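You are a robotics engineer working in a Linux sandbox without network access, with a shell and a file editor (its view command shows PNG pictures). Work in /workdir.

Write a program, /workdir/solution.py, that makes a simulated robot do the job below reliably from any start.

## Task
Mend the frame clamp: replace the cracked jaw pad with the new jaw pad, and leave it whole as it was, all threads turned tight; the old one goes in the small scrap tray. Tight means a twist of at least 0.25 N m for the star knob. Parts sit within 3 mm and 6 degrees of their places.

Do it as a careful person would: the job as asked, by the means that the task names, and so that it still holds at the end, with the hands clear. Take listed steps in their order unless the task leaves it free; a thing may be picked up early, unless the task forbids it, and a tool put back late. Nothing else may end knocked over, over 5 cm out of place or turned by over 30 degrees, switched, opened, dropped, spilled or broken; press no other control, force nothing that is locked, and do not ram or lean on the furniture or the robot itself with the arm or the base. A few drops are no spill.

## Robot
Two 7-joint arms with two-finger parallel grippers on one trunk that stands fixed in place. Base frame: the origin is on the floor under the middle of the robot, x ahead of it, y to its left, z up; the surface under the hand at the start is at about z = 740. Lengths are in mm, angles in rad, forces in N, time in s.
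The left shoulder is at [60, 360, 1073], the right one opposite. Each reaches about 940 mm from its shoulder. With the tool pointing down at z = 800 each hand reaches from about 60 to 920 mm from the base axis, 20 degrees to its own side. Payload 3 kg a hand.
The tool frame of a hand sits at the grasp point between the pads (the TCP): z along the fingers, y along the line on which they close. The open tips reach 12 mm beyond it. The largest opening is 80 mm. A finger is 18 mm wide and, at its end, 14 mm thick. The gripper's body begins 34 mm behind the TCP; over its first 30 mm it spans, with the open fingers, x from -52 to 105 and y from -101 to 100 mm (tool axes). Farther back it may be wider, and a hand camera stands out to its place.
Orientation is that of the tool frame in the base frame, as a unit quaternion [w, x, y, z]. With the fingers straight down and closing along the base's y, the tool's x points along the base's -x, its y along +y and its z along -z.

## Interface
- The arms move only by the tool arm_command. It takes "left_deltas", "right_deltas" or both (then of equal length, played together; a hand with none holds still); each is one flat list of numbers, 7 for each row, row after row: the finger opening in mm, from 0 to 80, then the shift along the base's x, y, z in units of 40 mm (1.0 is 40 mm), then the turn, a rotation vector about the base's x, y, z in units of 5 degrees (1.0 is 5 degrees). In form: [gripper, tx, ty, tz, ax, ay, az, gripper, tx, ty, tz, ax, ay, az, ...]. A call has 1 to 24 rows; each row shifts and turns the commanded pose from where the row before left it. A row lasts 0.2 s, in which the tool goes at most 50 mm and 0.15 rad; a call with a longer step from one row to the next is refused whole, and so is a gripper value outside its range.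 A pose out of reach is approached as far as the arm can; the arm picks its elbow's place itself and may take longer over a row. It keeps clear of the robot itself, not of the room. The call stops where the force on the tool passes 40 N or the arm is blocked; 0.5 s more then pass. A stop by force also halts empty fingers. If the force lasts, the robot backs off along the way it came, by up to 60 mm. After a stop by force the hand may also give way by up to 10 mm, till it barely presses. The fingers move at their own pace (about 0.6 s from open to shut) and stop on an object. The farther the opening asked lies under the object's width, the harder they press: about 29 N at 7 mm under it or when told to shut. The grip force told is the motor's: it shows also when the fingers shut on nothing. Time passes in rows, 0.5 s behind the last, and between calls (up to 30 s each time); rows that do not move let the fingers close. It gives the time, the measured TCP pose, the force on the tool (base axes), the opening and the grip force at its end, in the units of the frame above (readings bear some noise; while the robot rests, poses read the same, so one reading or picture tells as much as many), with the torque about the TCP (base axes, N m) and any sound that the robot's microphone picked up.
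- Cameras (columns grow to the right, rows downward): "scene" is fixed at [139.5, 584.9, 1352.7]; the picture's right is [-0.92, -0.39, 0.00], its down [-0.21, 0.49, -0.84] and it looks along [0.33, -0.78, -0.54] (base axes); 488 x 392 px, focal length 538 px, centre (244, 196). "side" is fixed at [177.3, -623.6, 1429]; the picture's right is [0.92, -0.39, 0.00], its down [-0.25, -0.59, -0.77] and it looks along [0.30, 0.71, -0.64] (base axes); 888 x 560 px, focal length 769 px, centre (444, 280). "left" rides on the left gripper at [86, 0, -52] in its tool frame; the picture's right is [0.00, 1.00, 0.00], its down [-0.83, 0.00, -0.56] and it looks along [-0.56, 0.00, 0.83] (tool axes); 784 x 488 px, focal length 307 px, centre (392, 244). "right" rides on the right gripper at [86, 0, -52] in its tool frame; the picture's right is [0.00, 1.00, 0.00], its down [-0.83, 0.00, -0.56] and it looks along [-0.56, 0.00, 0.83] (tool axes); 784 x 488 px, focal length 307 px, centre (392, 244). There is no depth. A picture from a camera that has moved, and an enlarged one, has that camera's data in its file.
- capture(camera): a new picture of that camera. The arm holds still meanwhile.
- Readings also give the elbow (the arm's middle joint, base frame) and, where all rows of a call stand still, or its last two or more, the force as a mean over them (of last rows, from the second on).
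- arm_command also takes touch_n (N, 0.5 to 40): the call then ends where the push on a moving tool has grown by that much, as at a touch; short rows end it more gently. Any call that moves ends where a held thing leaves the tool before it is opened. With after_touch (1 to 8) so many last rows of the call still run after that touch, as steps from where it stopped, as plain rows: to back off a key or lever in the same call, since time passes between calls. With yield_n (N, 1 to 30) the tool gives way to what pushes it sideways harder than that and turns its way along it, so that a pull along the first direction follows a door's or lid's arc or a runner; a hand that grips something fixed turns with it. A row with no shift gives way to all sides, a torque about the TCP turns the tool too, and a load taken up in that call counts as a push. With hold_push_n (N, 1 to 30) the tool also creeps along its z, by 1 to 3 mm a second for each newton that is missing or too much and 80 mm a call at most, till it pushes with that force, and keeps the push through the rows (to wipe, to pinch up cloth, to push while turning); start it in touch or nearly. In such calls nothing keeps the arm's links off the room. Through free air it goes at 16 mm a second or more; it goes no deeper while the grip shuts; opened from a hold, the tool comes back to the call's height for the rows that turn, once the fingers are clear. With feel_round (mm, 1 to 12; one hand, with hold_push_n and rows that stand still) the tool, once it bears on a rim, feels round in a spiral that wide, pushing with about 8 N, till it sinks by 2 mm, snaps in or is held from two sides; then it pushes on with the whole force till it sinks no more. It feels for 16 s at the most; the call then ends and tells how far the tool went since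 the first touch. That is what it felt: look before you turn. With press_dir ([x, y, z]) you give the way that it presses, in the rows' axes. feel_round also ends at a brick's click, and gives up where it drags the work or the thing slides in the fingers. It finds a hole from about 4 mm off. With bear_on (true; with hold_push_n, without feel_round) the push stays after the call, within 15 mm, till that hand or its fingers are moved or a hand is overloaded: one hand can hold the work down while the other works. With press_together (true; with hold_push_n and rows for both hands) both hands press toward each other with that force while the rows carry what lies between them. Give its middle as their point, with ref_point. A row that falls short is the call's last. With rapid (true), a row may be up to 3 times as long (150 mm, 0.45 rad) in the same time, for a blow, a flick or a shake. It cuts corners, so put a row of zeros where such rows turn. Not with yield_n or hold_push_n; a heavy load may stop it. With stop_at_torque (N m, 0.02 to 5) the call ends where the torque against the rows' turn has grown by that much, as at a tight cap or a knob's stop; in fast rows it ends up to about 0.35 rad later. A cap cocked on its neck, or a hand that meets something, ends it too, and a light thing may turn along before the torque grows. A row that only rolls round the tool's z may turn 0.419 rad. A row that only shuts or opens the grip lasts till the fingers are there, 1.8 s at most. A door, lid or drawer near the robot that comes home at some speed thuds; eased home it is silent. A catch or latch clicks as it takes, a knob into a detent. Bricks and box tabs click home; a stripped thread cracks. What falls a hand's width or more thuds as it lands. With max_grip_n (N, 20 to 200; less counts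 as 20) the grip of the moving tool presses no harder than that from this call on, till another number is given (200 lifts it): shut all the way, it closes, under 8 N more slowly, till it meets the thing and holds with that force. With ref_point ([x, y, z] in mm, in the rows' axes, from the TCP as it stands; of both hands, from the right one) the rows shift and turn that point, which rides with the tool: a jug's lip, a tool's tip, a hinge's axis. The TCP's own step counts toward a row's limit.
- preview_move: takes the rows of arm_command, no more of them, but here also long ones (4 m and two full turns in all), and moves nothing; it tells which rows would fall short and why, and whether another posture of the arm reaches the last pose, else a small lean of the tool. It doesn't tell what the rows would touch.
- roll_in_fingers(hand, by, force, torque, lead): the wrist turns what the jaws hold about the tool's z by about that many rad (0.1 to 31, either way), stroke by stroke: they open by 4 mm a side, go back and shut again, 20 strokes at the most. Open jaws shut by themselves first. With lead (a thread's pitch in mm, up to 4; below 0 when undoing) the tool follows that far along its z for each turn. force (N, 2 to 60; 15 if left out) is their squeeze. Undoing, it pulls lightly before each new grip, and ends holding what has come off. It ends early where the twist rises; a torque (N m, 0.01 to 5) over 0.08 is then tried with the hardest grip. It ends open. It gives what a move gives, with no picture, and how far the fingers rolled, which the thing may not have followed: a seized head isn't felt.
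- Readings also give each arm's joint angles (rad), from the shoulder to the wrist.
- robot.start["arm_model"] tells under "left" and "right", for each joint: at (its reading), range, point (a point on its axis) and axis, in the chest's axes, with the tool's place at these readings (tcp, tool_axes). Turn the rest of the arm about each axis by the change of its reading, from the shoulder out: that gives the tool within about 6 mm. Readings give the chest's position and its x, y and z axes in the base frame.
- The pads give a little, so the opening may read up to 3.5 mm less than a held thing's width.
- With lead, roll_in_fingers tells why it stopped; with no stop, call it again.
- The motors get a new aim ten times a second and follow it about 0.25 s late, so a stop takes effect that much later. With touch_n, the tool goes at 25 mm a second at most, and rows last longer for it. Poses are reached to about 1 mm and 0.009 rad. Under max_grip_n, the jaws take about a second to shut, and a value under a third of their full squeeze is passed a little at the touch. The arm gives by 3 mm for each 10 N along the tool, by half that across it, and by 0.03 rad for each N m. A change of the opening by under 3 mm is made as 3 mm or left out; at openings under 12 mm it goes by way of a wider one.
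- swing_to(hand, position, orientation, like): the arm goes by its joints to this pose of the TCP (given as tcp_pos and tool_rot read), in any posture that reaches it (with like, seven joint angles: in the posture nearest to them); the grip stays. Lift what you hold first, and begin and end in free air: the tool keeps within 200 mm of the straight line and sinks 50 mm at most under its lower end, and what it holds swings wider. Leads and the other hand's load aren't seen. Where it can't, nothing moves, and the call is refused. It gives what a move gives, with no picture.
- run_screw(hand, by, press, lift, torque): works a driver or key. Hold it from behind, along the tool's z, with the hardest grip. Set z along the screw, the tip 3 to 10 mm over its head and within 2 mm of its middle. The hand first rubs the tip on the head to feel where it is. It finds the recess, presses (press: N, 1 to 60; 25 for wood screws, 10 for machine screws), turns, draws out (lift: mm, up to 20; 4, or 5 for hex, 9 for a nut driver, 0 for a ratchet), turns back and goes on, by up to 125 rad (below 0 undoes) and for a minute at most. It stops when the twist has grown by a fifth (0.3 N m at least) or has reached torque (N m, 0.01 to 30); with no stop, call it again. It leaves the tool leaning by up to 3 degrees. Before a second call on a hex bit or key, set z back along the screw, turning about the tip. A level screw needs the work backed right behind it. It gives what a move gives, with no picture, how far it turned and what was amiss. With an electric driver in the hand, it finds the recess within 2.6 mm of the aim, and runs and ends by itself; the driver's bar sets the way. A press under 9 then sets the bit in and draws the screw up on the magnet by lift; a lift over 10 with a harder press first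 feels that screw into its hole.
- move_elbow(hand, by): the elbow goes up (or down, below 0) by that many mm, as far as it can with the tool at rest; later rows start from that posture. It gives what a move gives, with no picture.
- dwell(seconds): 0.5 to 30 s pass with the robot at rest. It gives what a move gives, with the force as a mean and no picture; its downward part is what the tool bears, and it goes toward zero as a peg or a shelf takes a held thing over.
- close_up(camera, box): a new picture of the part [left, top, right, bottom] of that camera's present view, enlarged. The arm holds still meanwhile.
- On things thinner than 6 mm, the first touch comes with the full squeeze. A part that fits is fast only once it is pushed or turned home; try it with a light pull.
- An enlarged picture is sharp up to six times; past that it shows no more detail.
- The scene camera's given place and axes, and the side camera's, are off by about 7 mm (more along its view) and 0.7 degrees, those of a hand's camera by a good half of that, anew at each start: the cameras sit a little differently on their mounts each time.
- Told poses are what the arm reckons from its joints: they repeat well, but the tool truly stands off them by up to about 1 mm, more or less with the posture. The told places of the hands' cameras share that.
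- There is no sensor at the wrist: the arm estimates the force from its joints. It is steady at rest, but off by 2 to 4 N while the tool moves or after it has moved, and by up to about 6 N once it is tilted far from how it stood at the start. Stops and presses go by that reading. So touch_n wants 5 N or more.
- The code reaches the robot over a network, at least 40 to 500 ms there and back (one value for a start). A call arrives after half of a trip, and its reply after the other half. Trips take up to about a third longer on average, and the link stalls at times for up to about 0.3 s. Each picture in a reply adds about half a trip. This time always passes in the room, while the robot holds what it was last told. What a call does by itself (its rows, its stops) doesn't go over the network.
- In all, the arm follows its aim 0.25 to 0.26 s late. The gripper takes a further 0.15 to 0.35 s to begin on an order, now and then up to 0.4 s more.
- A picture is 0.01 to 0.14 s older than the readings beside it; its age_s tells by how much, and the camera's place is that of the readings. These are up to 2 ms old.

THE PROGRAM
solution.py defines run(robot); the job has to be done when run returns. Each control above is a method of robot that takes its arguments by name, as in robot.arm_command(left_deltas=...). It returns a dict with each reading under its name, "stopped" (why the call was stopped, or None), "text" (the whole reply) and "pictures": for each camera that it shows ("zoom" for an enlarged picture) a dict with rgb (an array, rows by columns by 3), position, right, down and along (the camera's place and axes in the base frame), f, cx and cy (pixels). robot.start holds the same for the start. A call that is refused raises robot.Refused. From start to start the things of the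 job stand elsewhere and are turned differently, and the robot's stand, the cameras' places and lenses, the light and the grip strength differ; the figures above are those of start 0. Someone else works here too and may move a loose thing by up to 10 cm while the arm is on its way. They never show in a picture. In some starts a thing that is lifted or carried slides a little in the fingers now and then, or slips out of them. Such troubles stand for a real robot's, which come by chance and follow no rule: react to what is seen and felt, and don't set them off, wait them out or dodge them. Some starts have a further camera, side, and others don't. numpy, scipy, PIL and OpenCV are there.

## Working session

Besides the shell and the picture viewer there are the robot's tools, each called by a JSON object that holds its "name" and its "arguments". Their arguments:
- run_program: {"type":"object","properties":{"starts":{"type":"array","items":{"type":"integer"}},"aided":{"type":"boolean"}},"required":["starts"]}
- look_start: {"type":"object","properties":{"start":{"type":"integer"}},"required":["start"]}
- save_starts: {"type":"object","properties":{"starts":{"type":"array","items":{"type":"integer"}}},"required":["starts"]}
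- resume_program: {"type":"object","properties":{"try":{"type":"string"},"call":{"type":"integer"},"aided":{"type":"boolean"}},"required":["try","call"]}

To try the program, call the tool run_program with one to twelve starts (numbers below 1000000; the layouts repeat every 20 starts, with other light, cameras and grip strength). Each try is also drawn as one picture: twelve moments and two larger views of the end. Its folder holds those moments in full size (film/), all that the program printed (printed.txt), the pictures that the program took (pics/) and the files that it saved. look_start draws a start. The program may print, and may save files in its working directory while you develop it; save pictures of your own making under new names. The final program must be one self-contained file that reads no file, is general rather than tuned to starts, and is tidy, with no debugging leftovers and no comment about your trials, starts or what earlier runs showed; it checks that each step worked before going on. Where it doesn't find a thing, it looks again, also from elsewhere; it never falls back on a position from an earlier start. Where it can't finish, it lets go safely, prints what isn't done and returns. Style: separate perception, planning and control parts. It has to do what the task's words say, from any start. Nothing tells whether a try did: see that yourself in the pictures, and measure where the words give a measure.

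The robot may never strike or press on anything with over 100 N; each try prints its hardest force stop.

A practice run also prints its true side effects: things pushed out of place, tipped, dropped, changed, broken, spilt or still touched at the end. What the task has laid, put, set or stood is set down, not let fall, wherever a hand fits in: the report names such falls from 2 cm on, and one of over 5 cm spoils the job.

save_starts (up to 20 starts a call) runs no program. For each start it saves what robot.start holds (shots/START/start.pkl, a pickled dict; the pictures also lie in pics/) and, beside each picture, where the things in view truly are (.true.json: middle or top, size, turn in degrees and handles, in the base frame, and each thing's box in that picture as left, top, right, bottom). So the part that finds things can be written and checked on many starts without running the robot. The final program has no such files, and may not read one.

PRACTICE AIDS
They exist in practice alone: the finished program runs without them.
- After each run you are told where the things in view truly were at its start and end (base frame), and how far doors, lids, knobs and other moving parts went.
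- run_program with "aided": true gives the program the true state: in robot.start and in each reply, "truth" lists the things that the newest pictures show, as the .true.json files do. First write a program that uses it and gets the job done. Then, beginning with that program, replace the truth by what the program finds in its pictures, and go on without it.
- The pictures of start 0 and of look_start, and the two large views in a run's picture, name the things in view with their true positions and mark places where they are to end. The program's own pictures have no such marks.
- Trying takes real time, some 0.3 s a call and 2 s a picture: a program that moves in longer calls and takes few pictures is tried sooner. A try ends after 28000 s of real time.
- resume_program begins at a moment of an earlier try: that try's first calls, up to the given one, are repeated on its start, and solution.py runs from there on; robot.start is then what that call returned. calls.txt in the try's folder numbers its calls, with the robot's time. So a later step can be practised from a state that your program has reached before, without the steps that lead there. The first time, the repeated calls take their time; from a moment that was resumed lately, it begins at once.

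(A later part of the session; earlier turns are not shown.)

{"name": "run_program", "arguments": {"starts": [40,41,42,43,44,45,46,47,48,49,50,51]}}

```text
start 40: the program ran to its end; ended at 438 s after 284 calls; force stops 0; side effects: none; picture: runs/042_start40/film.png
truly, at the start (base frame, mm): new jaw pad middle [386.0, 81.0, 764.0], turned -54.0 degrees; clamp upper jaw middle [490.0, -17.0, 810.0], turned -90.0 degrees; thrust washer middle [490.0, -31.0, 822.0], turned -90.0 degrees; star knob middle [489.0, -31.0, 839.0], turned -90.0 degrees; cracked jaw pad middle [490.0, 20.0, 784.0], turned -90.0 degrees; clamp scrap top [520.0, -235.0, 753.0], turned -90.0 degrees; clamp lower jaw middle [490.0, -53.0, 792.0], turned -90.0 degrees; frame clamp kit board middle [445.0, -30.0, 751.0], turned -90.0 degrees; small scrap tray middle [520.0, -235.0, 763.0], turned -90.0 degrees; frame clamp leaflet middle [777.0, -75.0, 873.0], turned -92.0 degrees; green crew t-shirt middle [644.0, 509.0, 797.0], its own corners (two of the hem, then the upper outer ends) [[552.0, 545.0, 746.0], [591.0, 515.0, 745.0], [536.0, 420.0, 754.0], [555.0, 480.0, 745.0]], the middle of its top edge [682.0, 504.0, 841.0], 11% lying open; shirt basket middle [640.0, 510.0, 762.0], turned 90.0 degrees; folded green t-shirt middle [674.0, -544.0, 769.0], turned -89.0 degrees
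truly, at the end (base frame, mm): new jaw pad middle [491.0, 19.0, 784.0], turned -91.0 degrees; clamp upper jaw middle [491.0, -18.0, 810.0], turned -91.0 degrees; thrust washer middle [490.0, -32.0, 822.0], turned -91.0 degrees; star knob middle [490.0, -33.0, 839.0], turned -11.0 degrees; cracked jaw pad middle [520.0, -235.0, 768.0], turned -135.0 degrees; clamp scrap top [520.0, -235.0, 753.0], turned -90.0 degrees; green crew t-shirt middle [644.0, 509.0, 797.0], its own corners (two of the hem, then the upper outer ends) [[552.0, 545.0, 746.0], [591.0, 515.0, 745.0], [536.0, 420.0, 754.0], [555.0, 480.0, 745.0]], the middle of its top edge [682.0, 504.0, 841.0], 11% lying open; shirt basket middle [640.0, 510.0, 762.0], turned 90.0 degrees; folded green t-shirt middle [674.0, -544.0, 769.0], turned -89.0 degrees; folded green t-shirt middle [691.0, -539.0, 749.0], turned -91.0 degrees; small scrap tray middle [520.0, -235.0, 763.0], turned -90.0 degrees
The clamp is mended and the cracked pad is in the scrap tray.

start 41: the program ran to its end; ended at 561 s after 276 calls; force stops 0; side effects: none; picture: runs/042_start41/film.png
truly, at the start (base frame, mm): new jaw pad middle [392.0, 4.0, 764.0], turned 26.0 degrees; clamp upper jaw middle [490.0, -17.0, 810.0], turned -90.0 degrees; thrust washer middle [490.0, -31.0, 822.0], turned -90.0 degrees; star knob middle [489.0, -31.0, 839.0], turned -90.0 degrees; cracked jaw pad middle [490.0, 20.0, 784.0], turned -90.0 degrees; clamp scrap top [520.0, -235.0, 753.0], turned -90.0 degrees; frame clamp leaflet middle [743.0, 68.0, 873.0], turned -95.0 degrees; small scrap tray middle [520.0, -235.0, 763.0], turned -90.0 degrees; clamp lower jaw middle [490.0, -53.0, 792.0], turned -90.0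 degrees; frame clamp kit board middle [445.0, -30.0, 751.0], turned -90.0 degrees; folded green t-shirt middle [674.0, -544.0, 769.0], turned -89.0 degrees
truly, at the end (base frame, mm): new jaw pad middle [490.0, 21.0, 784.0], turned 90.0 degrees; clamp upper jaw middle [491.0, -16.0, 810.0], turned -91.0 degrees; thrust washer middle [490.0, -30.0, 822.0], turned -16.0 degrees; star knob middle [490.0, -32.0, 839.0], turned -17.0 degrees; cracked jaw pad middle [521.0, -234.0, 768.0], turned -135.0 degrees; clamp scrap top [520.0, -235.0, 753.0], turned -90.0 degrees; green crew t-shirt middle [644.0, 509.0, 797.0], its own corners (two of the hem, then the upper outer ends) [[552.0, 545.0, 746.0], [591.0, 515.0, 745.0], [536.0, 420.0, 754.0], [555.0, 480.0, 745.0]], the middle of its top edge [682.0, 504.0, 841.0], 11% lying open; shirt basket middle [640.0, 510.0, 762.0], turned 90.0 degrees; folded green t-shirt middle [674.0, -544.0, 769.0], turned -89.0 degrees; folded green t-shirt middle [691.0, -539.0, 749.0], turned -91.0 degrees; small scrap tray middle [520.0, -235.0, 763.0], turned -90.0 degrees
The clamp is mended and the cracked pad is in the scrap tray.

start 42: the program ran to its end; ended at 534 s after 290 calls; force stops 0; side effects: none; picture: runs/042_start42/film.png
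truly, at the start (base frame, mm): new jaw pad middle [497.0, 148.0, 764.0], turned 159.0 degrees; clamp upper jaw middle [590.0, -67.0, 810.0], turned -90.0 degrees; thrust washer middle [590.0, -81.0, 822.0], turned -90.0 degrees; star knob middle [589.0, -81.0, 839.0], turned -90.0 degrees; cracked jaw pad middle [590.0, -30.0, 784.0], turned -90.0 degrees; clamp scrap top [620.0, -285.0, 753.0], turned -90.0 degrees; small scrap tray middle [620.0, -285.0, 763.0], turned -90.0 degrees; clamp lower jaw middle [590.0, -103.0, 792.0], turned -90.0 degrees; frame clamp kit board middle [545.0, -80.0, 751.0], turned -90.0 degrees; folded green t-shirt middle [774.0, -594.0, 769.0], turned -89.0 degrees; frame clamp leaflet middle [882.0, -111.0, 873.0], turned -87.0 degrees; folded green t-shirt middle [791.0, -589.0, 749.0], turned -91.0 degrees
truly, at the end (base frame, mm): new jaw pad middle [591.0, -29.0, 784.0], turned 90.0 degrees; clamp upper jaw middle [590.0, -67.0, 810.0], turned -91.0 degrees; thrust washer middle [590.0, -81.0, 822.0], turned -89.0 degrees; star knob middle [590.0, -82.0, 839.0], turned -12.0 degrees; cracked jaw pad middle [619.0, -271.0, 768.0], turned -45.0 degrees; clamp scrap top [620.0, -285.0, 753.0], turned -90.0 degrees
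Trying again: the upper jaw did not come up freely.
The clamp is mended and the cracked pad is in the scrap tray.

start 43: the program ran to its end; ended at 520 s after 319 calls; force stops 0; side effects: none; picture: runs/042_start43/film.png
truly, at the start (base frame, mm): new jaw pad middle [374.0, 173.0, 764.0], turned -135.0 degrees; clamp upper jaw middle [490.0, -17.0, 810.0], turned -90.0 degrees; thrust washer middle [490.0, -31.0, 822.0], turned -90.0 degrees; star knob middle [489.0, -31.0, 839.0], turned -90.0 degrees; cracked jaw pad middle [490.0, 20.0, 784.0], turned -90.0 degrees; clamp scrap top [520.0, -235.0, 753.0], turned -90.0 degrees; clamp lower jaw middle [490.0, -53.0, 792.0], turned -90.0 degrees; frame clamp leaflet middle [741.0, 18.0, 873.0], turned -93.0 degrees; small scrap tray middle [520.0, -235.0, 763.0], turned -90.0 degrees; frame clamp kit board middle [445.0, -30.0, 751.0], turned -90.0 degrees; folded green t-shirt middle [674.0, -544.0, 769.0], turned -89.0 degrees; folded green t-shirt middle [691.0, -539.0, 749.0], turned -91.0 degrees
truly, at the end (base frame, mm): new jaw pad middle [491.0, 19.0, 784.0], turned 89.0 degrees; clamp upper jaw middle [491.0, -17.0, 810.0], turned -91.0 degrees; thrust washer middle [490.0, -31.0, 822.0], turned -16.0 degrees; star knob middle [490.0, -32.0, 839.0], turned -12.0 degrees; cracked jaw pad middle [522.0, -234.0, 768.0], turned -119.0 degrees; clamp scrap top [520.0, -235.0, 753.0], turned -90.0 degrees; green crew t-shirt middle [644.0, 509.0, 797.0], its own corners (two of the hem, then the upper outer ends) [[552.0, 545.0, 746.0], [591.0, 515.0, 745.0], [536.0, 420.0, 754.0], [555.0, 480.0, 745.0]], the middle of its top edge [682.0, 504.0, 841.0], 11% lying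 open; shirt basket middle [640.0, 510.0, 762.0], turned 90.0 degrees; folded green t-shirt middle [674.0, -544.0, 769.0], turned -89.0 degrees; folded green t-shirt middle [691.0, -539.0, 749.0], turned -91.0 degrees; small scrap tray middle [520.0, -235.0, 763.0], turned -90.0 degrees
The clamp is mended and the cracked pad is in the scrap tray.

start 44: the program ran to its end; ended at 509 s after 292 calls; force stops 0; side effects: none; picture: runs/042_start44/film.png
truly, at the start (base frame, mm): new jaw pad middle [475.0, 110.0, 764.0], turned 75.0 degrees; clamp upper jaw middle [540.0, 133.0, 810.0], turned -90.0 degrees; thrust washer middle [540.0, 119.0, 822.0], turned -90.0 degrees; star knob middle [539.0, 119.0, 839.0], turned -90.0 degrees; cracked jaw pad middle [540.0, 170.0, 784.0], turned -90.0 degrees; clamp scrap top [570.0, -85.0, 753.0], turned -90.0 degrees; small scrap tray middle [570.0, -85.0, 763.0], turned -90.0 degrees; folded green t-shirt middle [724.0, -394.0, 769.0], turned -89.0 degrees; frame clamp leaflet middle [813.0, 39.0, 873.0], turned -91.0 degrees; folded green t-shirt middle [741.0, -389.0, 749.0], turned -91.0 degrees; clamp lower jaw middle [540.0, 97.0, 792.0], turned -90.0 degrees; green crew t-shirt middle [694.0, 659.0, 797.0], its own corners (two of the hem, then the upper outer ends) [[603.0, 695.0, 746.0], [642.0, 665.0, 745.0], [587.0, 570.0, 754.0], [605.0, 630.0, 745.0]], the middle of its top edge [732.0, 654.0, 841.0], 11% lying open; frame clamp kit board middle [495.0, 120.0, 751.0], turned -90.0 degrees; shirt basket middle [690.0, 660.0, 762.0], turned 90.0 degrees
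truly, at the end (base frame, mm): new jaw pad middle [541.0, 169.0, 784.0], turned 90.0 degrees; clamp upper jaw middle [541.0, 132.0, 810.0], turned -91.0 degrees; thrust washer middle [541.0, 118.0, 822.0], turned -92.0 degrees; star knob middle [541.0, 117.0, 839.0], turned 34.0 degrees; cracked jaw pad middle [569.0, -85.0, 768.0], turned -45.0 degrees; clamp scrap top [570.0, -85.0, 753.0], turned -90.0 degrees; green crew t-shirt middle [694.0, 659.0, 797.0], its own corners (two of the hem, then the upper outer ends) [[603.0, 695.0, 746.0], [642.0, 665.0, 745.0], [587.0, 570.0, 754.0], [605.0, 630.0, 745.0]], the middle of its top edge [732.0, 654.0, 841.0], 11% lying open
The clamp is mended and the cracked pad is in the scrap tray.

start 45: the program ran to its end; ended at 432 s after 276 calls; force stops 0; side effects: none; picture: runs/042_start45/film.png
truly, at the start (base frame, mm): new jaw pad middle [491.0, 168.0, 764.0], turned -61.0 degrees; clamp upper jaw middle [540.0, 33.0, 810.0], turned -90.0 degrees; thrust washer middle [540.0, 19.0, 822.0], turned -90.0 degrees; star knob middle [539.0, 19.0, 839.0], turned -90.0 degrees; cracked jaw pad middle [540.0, 70.0, 784.0], turned -90.0 degrees; clamp scrap top [570.0, -185.0, 753.0], turned -90.0 degrees; small scrap tray middle [570.0, -185.0, 763.0], turned -90.0 degrees; clamp lower jaw middle [540.0, -3.0, 792.0], turned -90.0 degrees; frame clamp kit board middle [495.0, 20.0, 751.0], turned -90.0 degrees; frame clamp leaflet middle [795.0, 115.0, 873.0], turned -85.0 degrees; folded green t-shirt middle [724.0, -494.0, 769.0], turned -89.0 degrees; folded green t-shirt middle [741.0, -489.0, 749.0], turned -91.0 degrees
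truly, at the end (base frame, mm): new jaw pad middle [540.0, 71.0, 784.0], turned -91.0 degrees; clamp upper jaw middle [539.0, 34.0, 810.0], turned -90.0 degrees; thrust washer middle [540.0, 19.0, 822.0], turned -16.0 degrees; star knob middle [540.0, 18.0, 839.0], turned -6.0 degrees; cracked jaw pad middle [571.0, -183.0, 768.0], turned -135.0 degrees; clamp scrap top [570.0, -185.0, 753.0], turned -90.0 degrees; green crew t-shirt middle [694.0, 559.0, 797.0], its own corners (two of the hem, then the upper outer ends) [[602.0, 595.0, 746.0], [641.0, 565.0, 745.0], [586.0, 470.0, 754.0], [605.0, 530.0, 745.0]], the middle of its top edge [732.0, 554.0, 841.0], 11% lying open
The clamp is mended and the cracked pad is in the scrap tray.

start 46: the program ran to its end; ended at 441 s after 285 calls; force stops 0; side effects: none; picture: runs/042_start46/film.png
truly, at the start (base frame, mm): new jaw pad middle [492.0, 177.0, 764.0], turned -52.0 degrees; clamp upper jaw middle [490.0, -67.0, 810.0], turned -90.0 degrees; thrust washer middle [490.0, -81.0, 822.0], turned -90.0 degrees; star knob middle [489.0, -81.0, 839.0], turned -90.0 degrees; cracked jaw pad middle [490.0, -30.0, 784.0], turned -90.0 degrees; clamp scrap top [520.0, -285.0, 753.0], turned -90.0 degrees; small scrap tray middle [520.0, -285.0, 763.0], turned -90.0 degrees; clamp lower jaw middle [490.0, -103.0, 792.0], turned -90.0 degrees; frame clamp kit board middle [445.0, -80.0, 751.0], turned -90.0 degrees; frame clamp leaflet middle [770.0, -31.0, 873.0], turned -88.0 degrees
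truly, at the end (base frame, mm): new jaw pad middle [491.0, -30.0, 784.0], turned -91.0 degrees; clamp upper jaw middle [490.0, -67.0, 810.0], turned -90.0 degrees; thrust washer middle [490.0, -82.0, 822.0], turned -31.0 degrees; star knob middle [489.0, -82.0, 839.0], turned -17.0 degrees; cracked jaw pad middle [522.0, -271.0, 768.0], turned -135.0 degrees; clamp scrap top [520.0, -285.0, 753.0], turned -90.0 degrees; green crew t-shirt middle [644.0, 459.0, 797.0], its own corners (two of the hem, then the upper outer ends) [[552.0, 495.0, 746.0], [591.0, 465.0, 745.0], [536.0, 370.0, 754.0], [555.0, 430.0, 745.0]], the middle of its top edge [682.0, 454.0, 841.0], 11% lying open; small scrap tray middle [520.0, -285.0, 763.0], turned -90.0 degrees; shirt basket middle [640.0, 460.0, 762.0], turned 90.0 degrees; folded green t-shirt middle [674.0, -594.0, 769.0], turned -89.0 degrees; folded green t-shirt middle [691.0, -589.0, 749.0], turned -91.0 degrees
The clamp is mended and the cracked pad is in the scrap tray.

start 47: the program ran to its end; ended at 277 s after 119 calls; force stops 1, the hardest at 197 N; side effects: clamp base was pushed out of place; picture: runs/042_start47/film.png
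truly, at the start (base frame, mm): new jaw pad middle [441.0, 174.0, 764.0], turned 139.0 degrees; clamp upper jaw middle [490.0, -17.0, 810.0], turned -90.0 degrees; thrust washer middle [490.0, -31.0, 822.0], turned -90.0 degrees; star knob middle [489.0, -31.0, 839.0], turned -90.0 degrees; cracked jaw pad middle [490.0, 20.0, 784.0], turned -90.0 degrees; clamp scrap top [520.0, -235.0, 753.0], turned -90.0 degrees; small scrap tray middle [520.0, -235.0, 763.0], turned -90.0 degrees; frame clamp leaflet middle [789.0, -5.0, 873.0], turned -88.0 degrees; clamp lower jaw middle [490.0, -53.0, 792.0], turned -90.0 degrees; frame clamp kit board middle [445.0, -30.0, 751.0], turned -90.0 degrees; green crew t-shirt middle [644.0, 509.0, 797.0], its own corners (two of the hem, then the upper outer ends) [[552.0, 545.0, 746.0], [591.0, 515.0, 745.0], [536.0, 420.0, 754.0], [555.0, 480.0, 745.0]], the middle of its top edge [682.0, 504.0, 841.0], 11% lying open; folded green t-shirt middle [674.0, -544.0, 769.0], turned -89.0 degrees; folded green t-shirt middle [691.0, -539.0, 749.0], turned -91.0 degrees; shirt basket middle [640.0, 510.0, 762.0], turned 90.0 degrees
truly, at the end (base frame, mm): new jaw pad middle [441.0, 174.0, 764.0], turned 139.0 degrees; clamp upper jaw middle [393.0, -11.0, 810.0], turned 175.0 degrees; thrust washer middle [379.0, -10.0, 822.0], turned 158.0 degrees; star knob middle [378.0, -9.0, 844.0], turned -114.0 degrees; cracked jaw pad middle [430.0, -14.0, 784.0], turned 175.0 degrees; clamp scrap top [520.0, -235.0, 753.0], turned -90.0 degrees; green crew t-shirt middle [644.0, 509.0, 797.0], its own corners (two of the hem, then the upper outer ends) [[552.0, 545.0, 746.0], [591.0, 515.0, 745.0], [536.0, 420.0, 754.0], [555.0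, 480.0, 745.0]], the middle of its top edge [682.0, 504.0, 841.0], 11% lying open; shirt basket middle [640.0, 510.0, 762.0], turned 90.0 degrees; folded green t-shirt middle [674.0, -544.0, 769.0], turned -89.0 degrees; folded green t-shirt middle [691.0, -539.0, 749.0], turned -91.0 degrees; small scrap tray middle [520.0, -235.0, 763.0], turned -90.0 degrees
Trying again: the left hand was stopped on its way.
Stopping: no hand can get at the upper jaw.
Not done: the cracked jaw pad is not in the scrap tray; the new jaw pad is not in its place; the thrust washer is not in its place; the star knob is not in its place; the star knob has not been tightened.

start 48: the program ran to its end; ended at 462 s after 274 calls; force stops 0; side effects: none; picture: runs/042_start48/film.png
truly, at the start (base frame, mm): new jaw pad middle [484.0, 210.0, 764.0], turned -127.0 degrees; clamp upper jaw middle [490.0, 83.0, 810.0], turned -90.0 degrees; thrust washer middle [490.0, 69.0, 822.0], turned -90.0 degrees; star knob middle [489.0, 69.0, 839.0], turned -90.0 degrees; cracked jaw pad middle [490.0, 120.0, 784.0], turned -90.0 degrees; clamp scrap top [520.0, -135.0, 753.0], turned -90.0 degrees; frame clamp leaflet middle [771.0, -8.0, 873.0], turned -101.0 degrees; clamp lower jaw middle [490.0, 47.0, 792.0], turned -90.0 degrees; small scrap tray middle [520.0, -135.0, 763.0], turned -90.0 degrees; frame clamp kit board middle [445.0, 70.0, 751.0], turned -90.0 degrees; folded green t-shirt middle [674.0, -444.0, 769.0], turned -89.0 degrees
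truly, at the end (base frame, mm): new jaw pad middle [490.0, 121.0, 784.0], turned -91.0 degrees; clamp upper jaw middle [489.0, 84.0, 810.0], turned -90.0 degrees; thrust washer middle [489.0, 69.0, 822.0], turned -16.0 degrees; star knob middle [490.0, 68.0, 839.0], turned -9.0 degrees; cracked jaw pad middle [521.0, -134.0, 768.0], turned -136.0 degrees; clamp scrap top [520.0, -135.0, 753.0], turned -90.0 degrees; green crew t-shirt middle [644.0, 609.0, 797.0], its own corners (two of the hem, then the upper outer ends) [[553.0, 645.0, 746.0], [592.0, 615.0, 745.0], [537.0, 520.0, 754.0], [555.0, 580.0, 745.0]], the middle of its top edge [682.0, 604.0, 841.0], 11% lying open; folded green t-shirt middle [674.0, -444.0, 769.0], turned -89.0 degrees; shirt basket middle [640.0, 610.0, 762.0], turned 90.0 degrees; folded green t-shirt middle [691.0, -439.0, 749.0], turned -91.0 degrees
The clamp is mended and the cracked pad is in the scrap tray.

start 49: the program ran to its end; ended at 447 s after 275 calls; force stops 0; side effects: none; picture: runs/042_start49/film.png
truly, at the start (base frame, mm): new jaw pad middle [393.0, 138.0, 764.0], turned -170.0 degrees; clamp upper jaw middle [490.0, 83.0, 810.0], turned -90.0 degrees; thrust washer middle [490.0, 69.0, 822.0], turned -90.0 degrees; star knob middle [488.0, 69.0, 839.0], turned -90.0 degrees; cracked jaw pad middle [490.0, 120.0, 784.0], turned -90.0 degrees; clamp scrap top [520.0, -135.0, 753.0], turned -90.0 degrees; small scrap tray middle [520.0, -135.0, 763.0], turned -90.0 degrees; clamp lower jaw middle [490.0, 47.0, 792.0], turned -90.0 degrees; frame clamp kit board middle [445.0, 70.0, 751.0], turned -90.0 degrees; green crew t-shirt middle [644.0, 609.0, 797.0], its own corners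 (two of the hem, then the upper outer ends) [[552.0, 645.0, 746.0], [591.0, 615.0, 745.0], [536.0, 520.0, 754.0], [555.0, 580.0, 745.0]], the middle of its top edge [682.0, 604.0, 841.0], 11% lying open; folded green t-shirt middle [674.0, -444.0, 769.0], turned -89.0 degrees; folded green t-shirt middle [691.0, -439.0, 749.0], turned -91.0 degrees; frame clamp leaflet middle [785.0, 106.0, 873.0], turned -92.0 degrees; shirt basket middle [640.0, 610.0, 762.0], turned 90.0 degrees
truly, at the end (base frame, mm): new jaw pad middle [491.0, 121.0, 784.0], turned -90.0 degrees; clamp upper jaw middle [490.0, 83.0, 810.0], turned -90.0 degrees; thrust washer middle [490.0, 69.0, 822.0], turned -90.0 degrees; star knob middle [490.0, 68.0, 839.0], turned -3.0 degrees; cracked jaw pad middle [522.0, -133.0, 768.0], turned -136.0 degrees; clamp scrap top [520.0, -135.0, 753.0], turned -90.0 degrees; green crew t-shirt middle [644.0, 609.0, 797.0], its own corners (two of the hem, then the upper outer ends) [[552.0, 645.0, 746.0], [591.0, 615.0, 745.0], [536.0, 520.0, 754.0], [555.0, 580.0, 745.0]], the middle of its top edge [682.0, 604.0, 841.0], 11% lying open; folded green t-shirt middle [674.0, -444.0, 769.0], turned -89.0 degrees; shirt basket middle [640.0, 610.0, 762.0], turned 90.0 degrees; folded green t-shirt middle [691.0, -439.0, 749.0], turned -91.0 degrees
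The clamp is mended and the cracked pad is in the scrap tray.

start 50: the program ran to its end; ended at 488 s after 282 calls; force stops 0; side effects: none; picture: runs/042_start50/film.png
truly, at the start (base frame, mm): new jaw pad middle [567.0, -7.0, 764.0], turned -36.0 degrees; clamp upper jaw middle [640.0, 33.0, 810.0], turned -90.0 degrees; thrust washer middle [640.0, 19.0, 822.0], turned -90.0 degrees; star knob middle [639.0, 19.0, 839.0], turned -90.0 degrees; cracked jaw pad middle [640.0, 70.0, 784.0], turned -90.0 degrees; clamp scrap top [670.0, -185.0, 753.0], turned -90.0 degrees; small scrap tray middle [670.0, -185.0, 763.0], turned -90.0 degrees; clamp lower jaw middle [640.0, -3.0, 792.0], turned -90.0 degrees; frame clamp kit board middle [595.0, 20.0, 751.0], turned -90.0 degrees
truly, at the end (base frame, mm): new jaw pad middle [641.0, 70.0, 784.0], turned 89.0 degrees; clamp upper jaw middle [640.0, 33.0, 810.0], turned -90.0 degrees; thrust washer middle [640.0, 19.0, 822.0], turned -44.0 degrees; star knob middle [640.0, 18.0, 839.0], turned 1.0 degrees; cracked jaw pad middle [670.0, -184.0, 768.0], turned -45.0 degrees; clamp scrap top [670.0, -185.0, 753.0], turned -90.0 degrees
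The clamp is mended and the cracked pad is in the scrap tray.

start 51: the program ran to its end; ended at 416 s after 271 calls; force stops 0; side effects: none; picture: runs/042_start51/film.png
truly, at the start (base frame, mm): new jaw pad middle [511.0, 212.0, 764.0], turned 77.0 degrees; clamp upper jaw middle [590.0, 133.0, 810.0], turned -90.0 degrees; thrust washer middle [590.0, 119.0, 822.0], turned -90.0 degrees; star knob middle [588.0, 119.0, 839.0], turned -90.0 degrees; cracked jaw pad middle [590.0, 170.0, 784.0], turned -90.0 degrees; clamp scrap top [620.0, -85.0, 753.0], turned -90.0 degrees; small scrap tray middle [620.0, -85.0, 763.0], turned -90.0 degrees; clamp lower jaw middle [590.0, 97.0, 792.0], turned -90.0 degrees; frame clamp kit board middle [545.0, 120.0, 751.0], turned -90.0 degrees; folded green t-shirt middle [774.0, -394.0, 769.0], turned -89.0 degrees; folded green t-shirt middle [791.0, -389.0, 749.0], turned -91.0 degrees
truly, at the end (base frame, mm): new jaw pad middle [591.0, 170.0, 784.0], turned 89.0 degrees; clamp upper jaw middle [590.0, 133.0, 810.0], turned -90.0 degrees; thrust washer middle [589.0, 120.0, 822.0], turned -166.0 degrees; star knob middle [590.0, 118.0, 839.0], turned 3.0 degrees; cracked jaw pad middle [622.0, -83.0, 768.0], turned -45.0 degrees; clamp scrap top [620.0, -85.0, 753.0], turned -90.0 degrees
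The clamp is mended and the cracked pad is in the scrap tray.
```

```bash
cd /workdir && ls runs | tail -20 && ls runs/042_start47 runs/042_start47/pics | head -80 && cat runs/042_start47/printed.txt && cat runs/042_start47/calls.txt
```

```text
040_start23
040_start28
040_start29
040_start31
040_start32
040_start33
040_start34
041_start22
042_start40
042_start41
042_start42
042_start43
042_start44
042_start45
042_start46
042_start47
042_start48
042_start49
042_start50
042_start51
runs/042_start47:
calls.txt
film
film.png
pics
printed.txt
solution.py

runs/042_start47/pics:
000_left.json
000_left.png
000_right.json
000_right.png
000_scene.json
000_scene.png
000_side.json
000_side.png
005_zoom.json
005_zoom.png
007_zoom.json
007_zoom.png
011_left.json
011_left.png
014_left.json
014_left.png
016_zoom.json
016_zoom.png
019_zoom.json
019_zoom.png
021_zoom.json
021_zoom.png
024_left.json
024_left.png
025_zoom.json
025_zoom.png
027_left.json
027_left.png
028_zoom.json
028_zoom.png
032_zoom.json
032_zoom.png
041_zoom.json
041_zoom.png
049_zoom.json
049_zoom.png
056_zoom.json
056_zoom.png
064_zoom.json
064_zoom.png
072_zoom.json
072_zoom.png
079_zoom.json
079_zoom.png
086_left.json
086_left.png
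087_zoom.json
087_zoom.png
090_zoom.json
090_zoom.png
092_zoom.json
092_zoom.png
095_zoom.json
095_zoom.png
098_zoom.json
098_zoom.png
100_left.json
100_left.png
101_zoom.json
101_zoom.png
103_zoom.json
103_zoom.png
106_zoom.json
106_zoom.png
108_zoom.json
108_zoom.png
112_zoom.json
112_zoom.png
114_zoom.json
114_zoom.png
116_zoom.json
Trying again: the left hand was stopped on its way.
Stopping: no hand can get at the upper jaw.
Not done: the cracked jaw pad is not in the scrap tray; the new jaw pad is not in its place; the thrust washer is not in its place; the star knob is not in its place; the star knob has not been tightened.
1 2.6 s arm_command
2 4.7 s arm_command
3 5.9 s arm_command
4 6.1 s close_up
5 7.9 s arm_command
6 8.0 s close_up
7 9.6 s arm_command
8 11.1 s arm_command
9 11.2 s capture
10 17.5 s arm_command
11 17.6 s capture
12 20.2 s arm_command
13 20.4 s close_up
14 23.1 s arm_command
15 23.3 s close_up
16 26.1 s arm_command
17 26.2 s close_up
18 33.3 s arm_command
19 33.4 s capture
20 33.8 s close_up
21 35.5 s arm_command
22 35.7 s capture
23 36.0 s close_up
24 44.3 s arm_command
25 45.2 s arm_command
26 45.3 s close_up
27 46.4 s arm_command
28 50.2 s arm_command
29 51.5 s arm_command
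30 54.5 s arm_command
31 55.8 s arm_command
32 58.9 s arm_command
33 59.0 s close_up
34 60.0 s arm_command
35 61.5 s arm_command
36 64.6 s arm_command
37 65.8 s arm_command
38 68.9 s arm_command
39 69.1 s close_up
40 70.0 s arm_command
41 71.5 s arm_command
42 74.7 s arm_command
43 76.0 s arm_command
44 79.0 s arm_command
45 79.2 s close_up
46 80.2 s arm_command
47 81.4 s arm_command
48 84.5 s arm_command
49 85.8 s arm_command
50 88.8 s arm_command
51 89.0 s close_up
52 90.0 s arm_command
53 91.5 s arm_command
54 94.6 s arm_command
55 95.9 s arm_command
56 99.0 s arm_command
57 99.1 s close_up
58 100.1 s arm_command
59 101.4 s arm_command
60 105.4 s arm_command
61 106.6 s arm_command
62 107.4 s arm_command
63 107.6 s close_up
64 110.3 s arm_command
65 114.5 s arm_command
66 115.8 s arm_command
67 117.4 s arm_command
68 119.9 s arm_command
69 120.1 s capture
70 120.4 s close_up
71 122.5 s arm_command
72 122.7 s close_up
73 126.1 s arm_command
74 126.3 s close_up
75 129.7 s arm_command
76 129.8 s close_up
77 160.3 s arm_command
78 160.5 s close_up
79 164.4 s arm_command
80 164.6 s capture
81 164.9 s close_up
82 167.1 s arm_command
83 167.3 s close_up
84 170.7 s arm_command
85 170.9 s close_up
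86 174.3 s arm_command
87 174.4 s close_up
88 190.1 s arm_command
89 191.8 s arm_command
90 192.0 s close_up
91 194.2 s arm_command
92 194.3 s close_up
93 197.8 s arm_command
94 198.0 s close_up
95 201.4 s arm_command
96 201.6 s close_up
97 216.6 s arm_command
98 218.0 s arm_command
99 219.9 s arm_command
100 220.1 s capture
101 220.4 s close_up
102 223.8 s arm_command
103 223.9 s close_up
104 228.1 s arm_command
105 228.2 s close_up
106 231.7 s arm_command
107 231.8 s close_up
108 246.9 s arm_command
109 248.5 s arm_command
110 248.7 s close_up
111 251.1 s arm_command
112 251.3 s close_up
113 254.7 s arm_command
114 254.9 s close_up
115 258.4 s arm_command
116 258.6 s close_up
117 270.7 s arm_command
118 276.1 s arm_command
119 277.4 s arm_command
```

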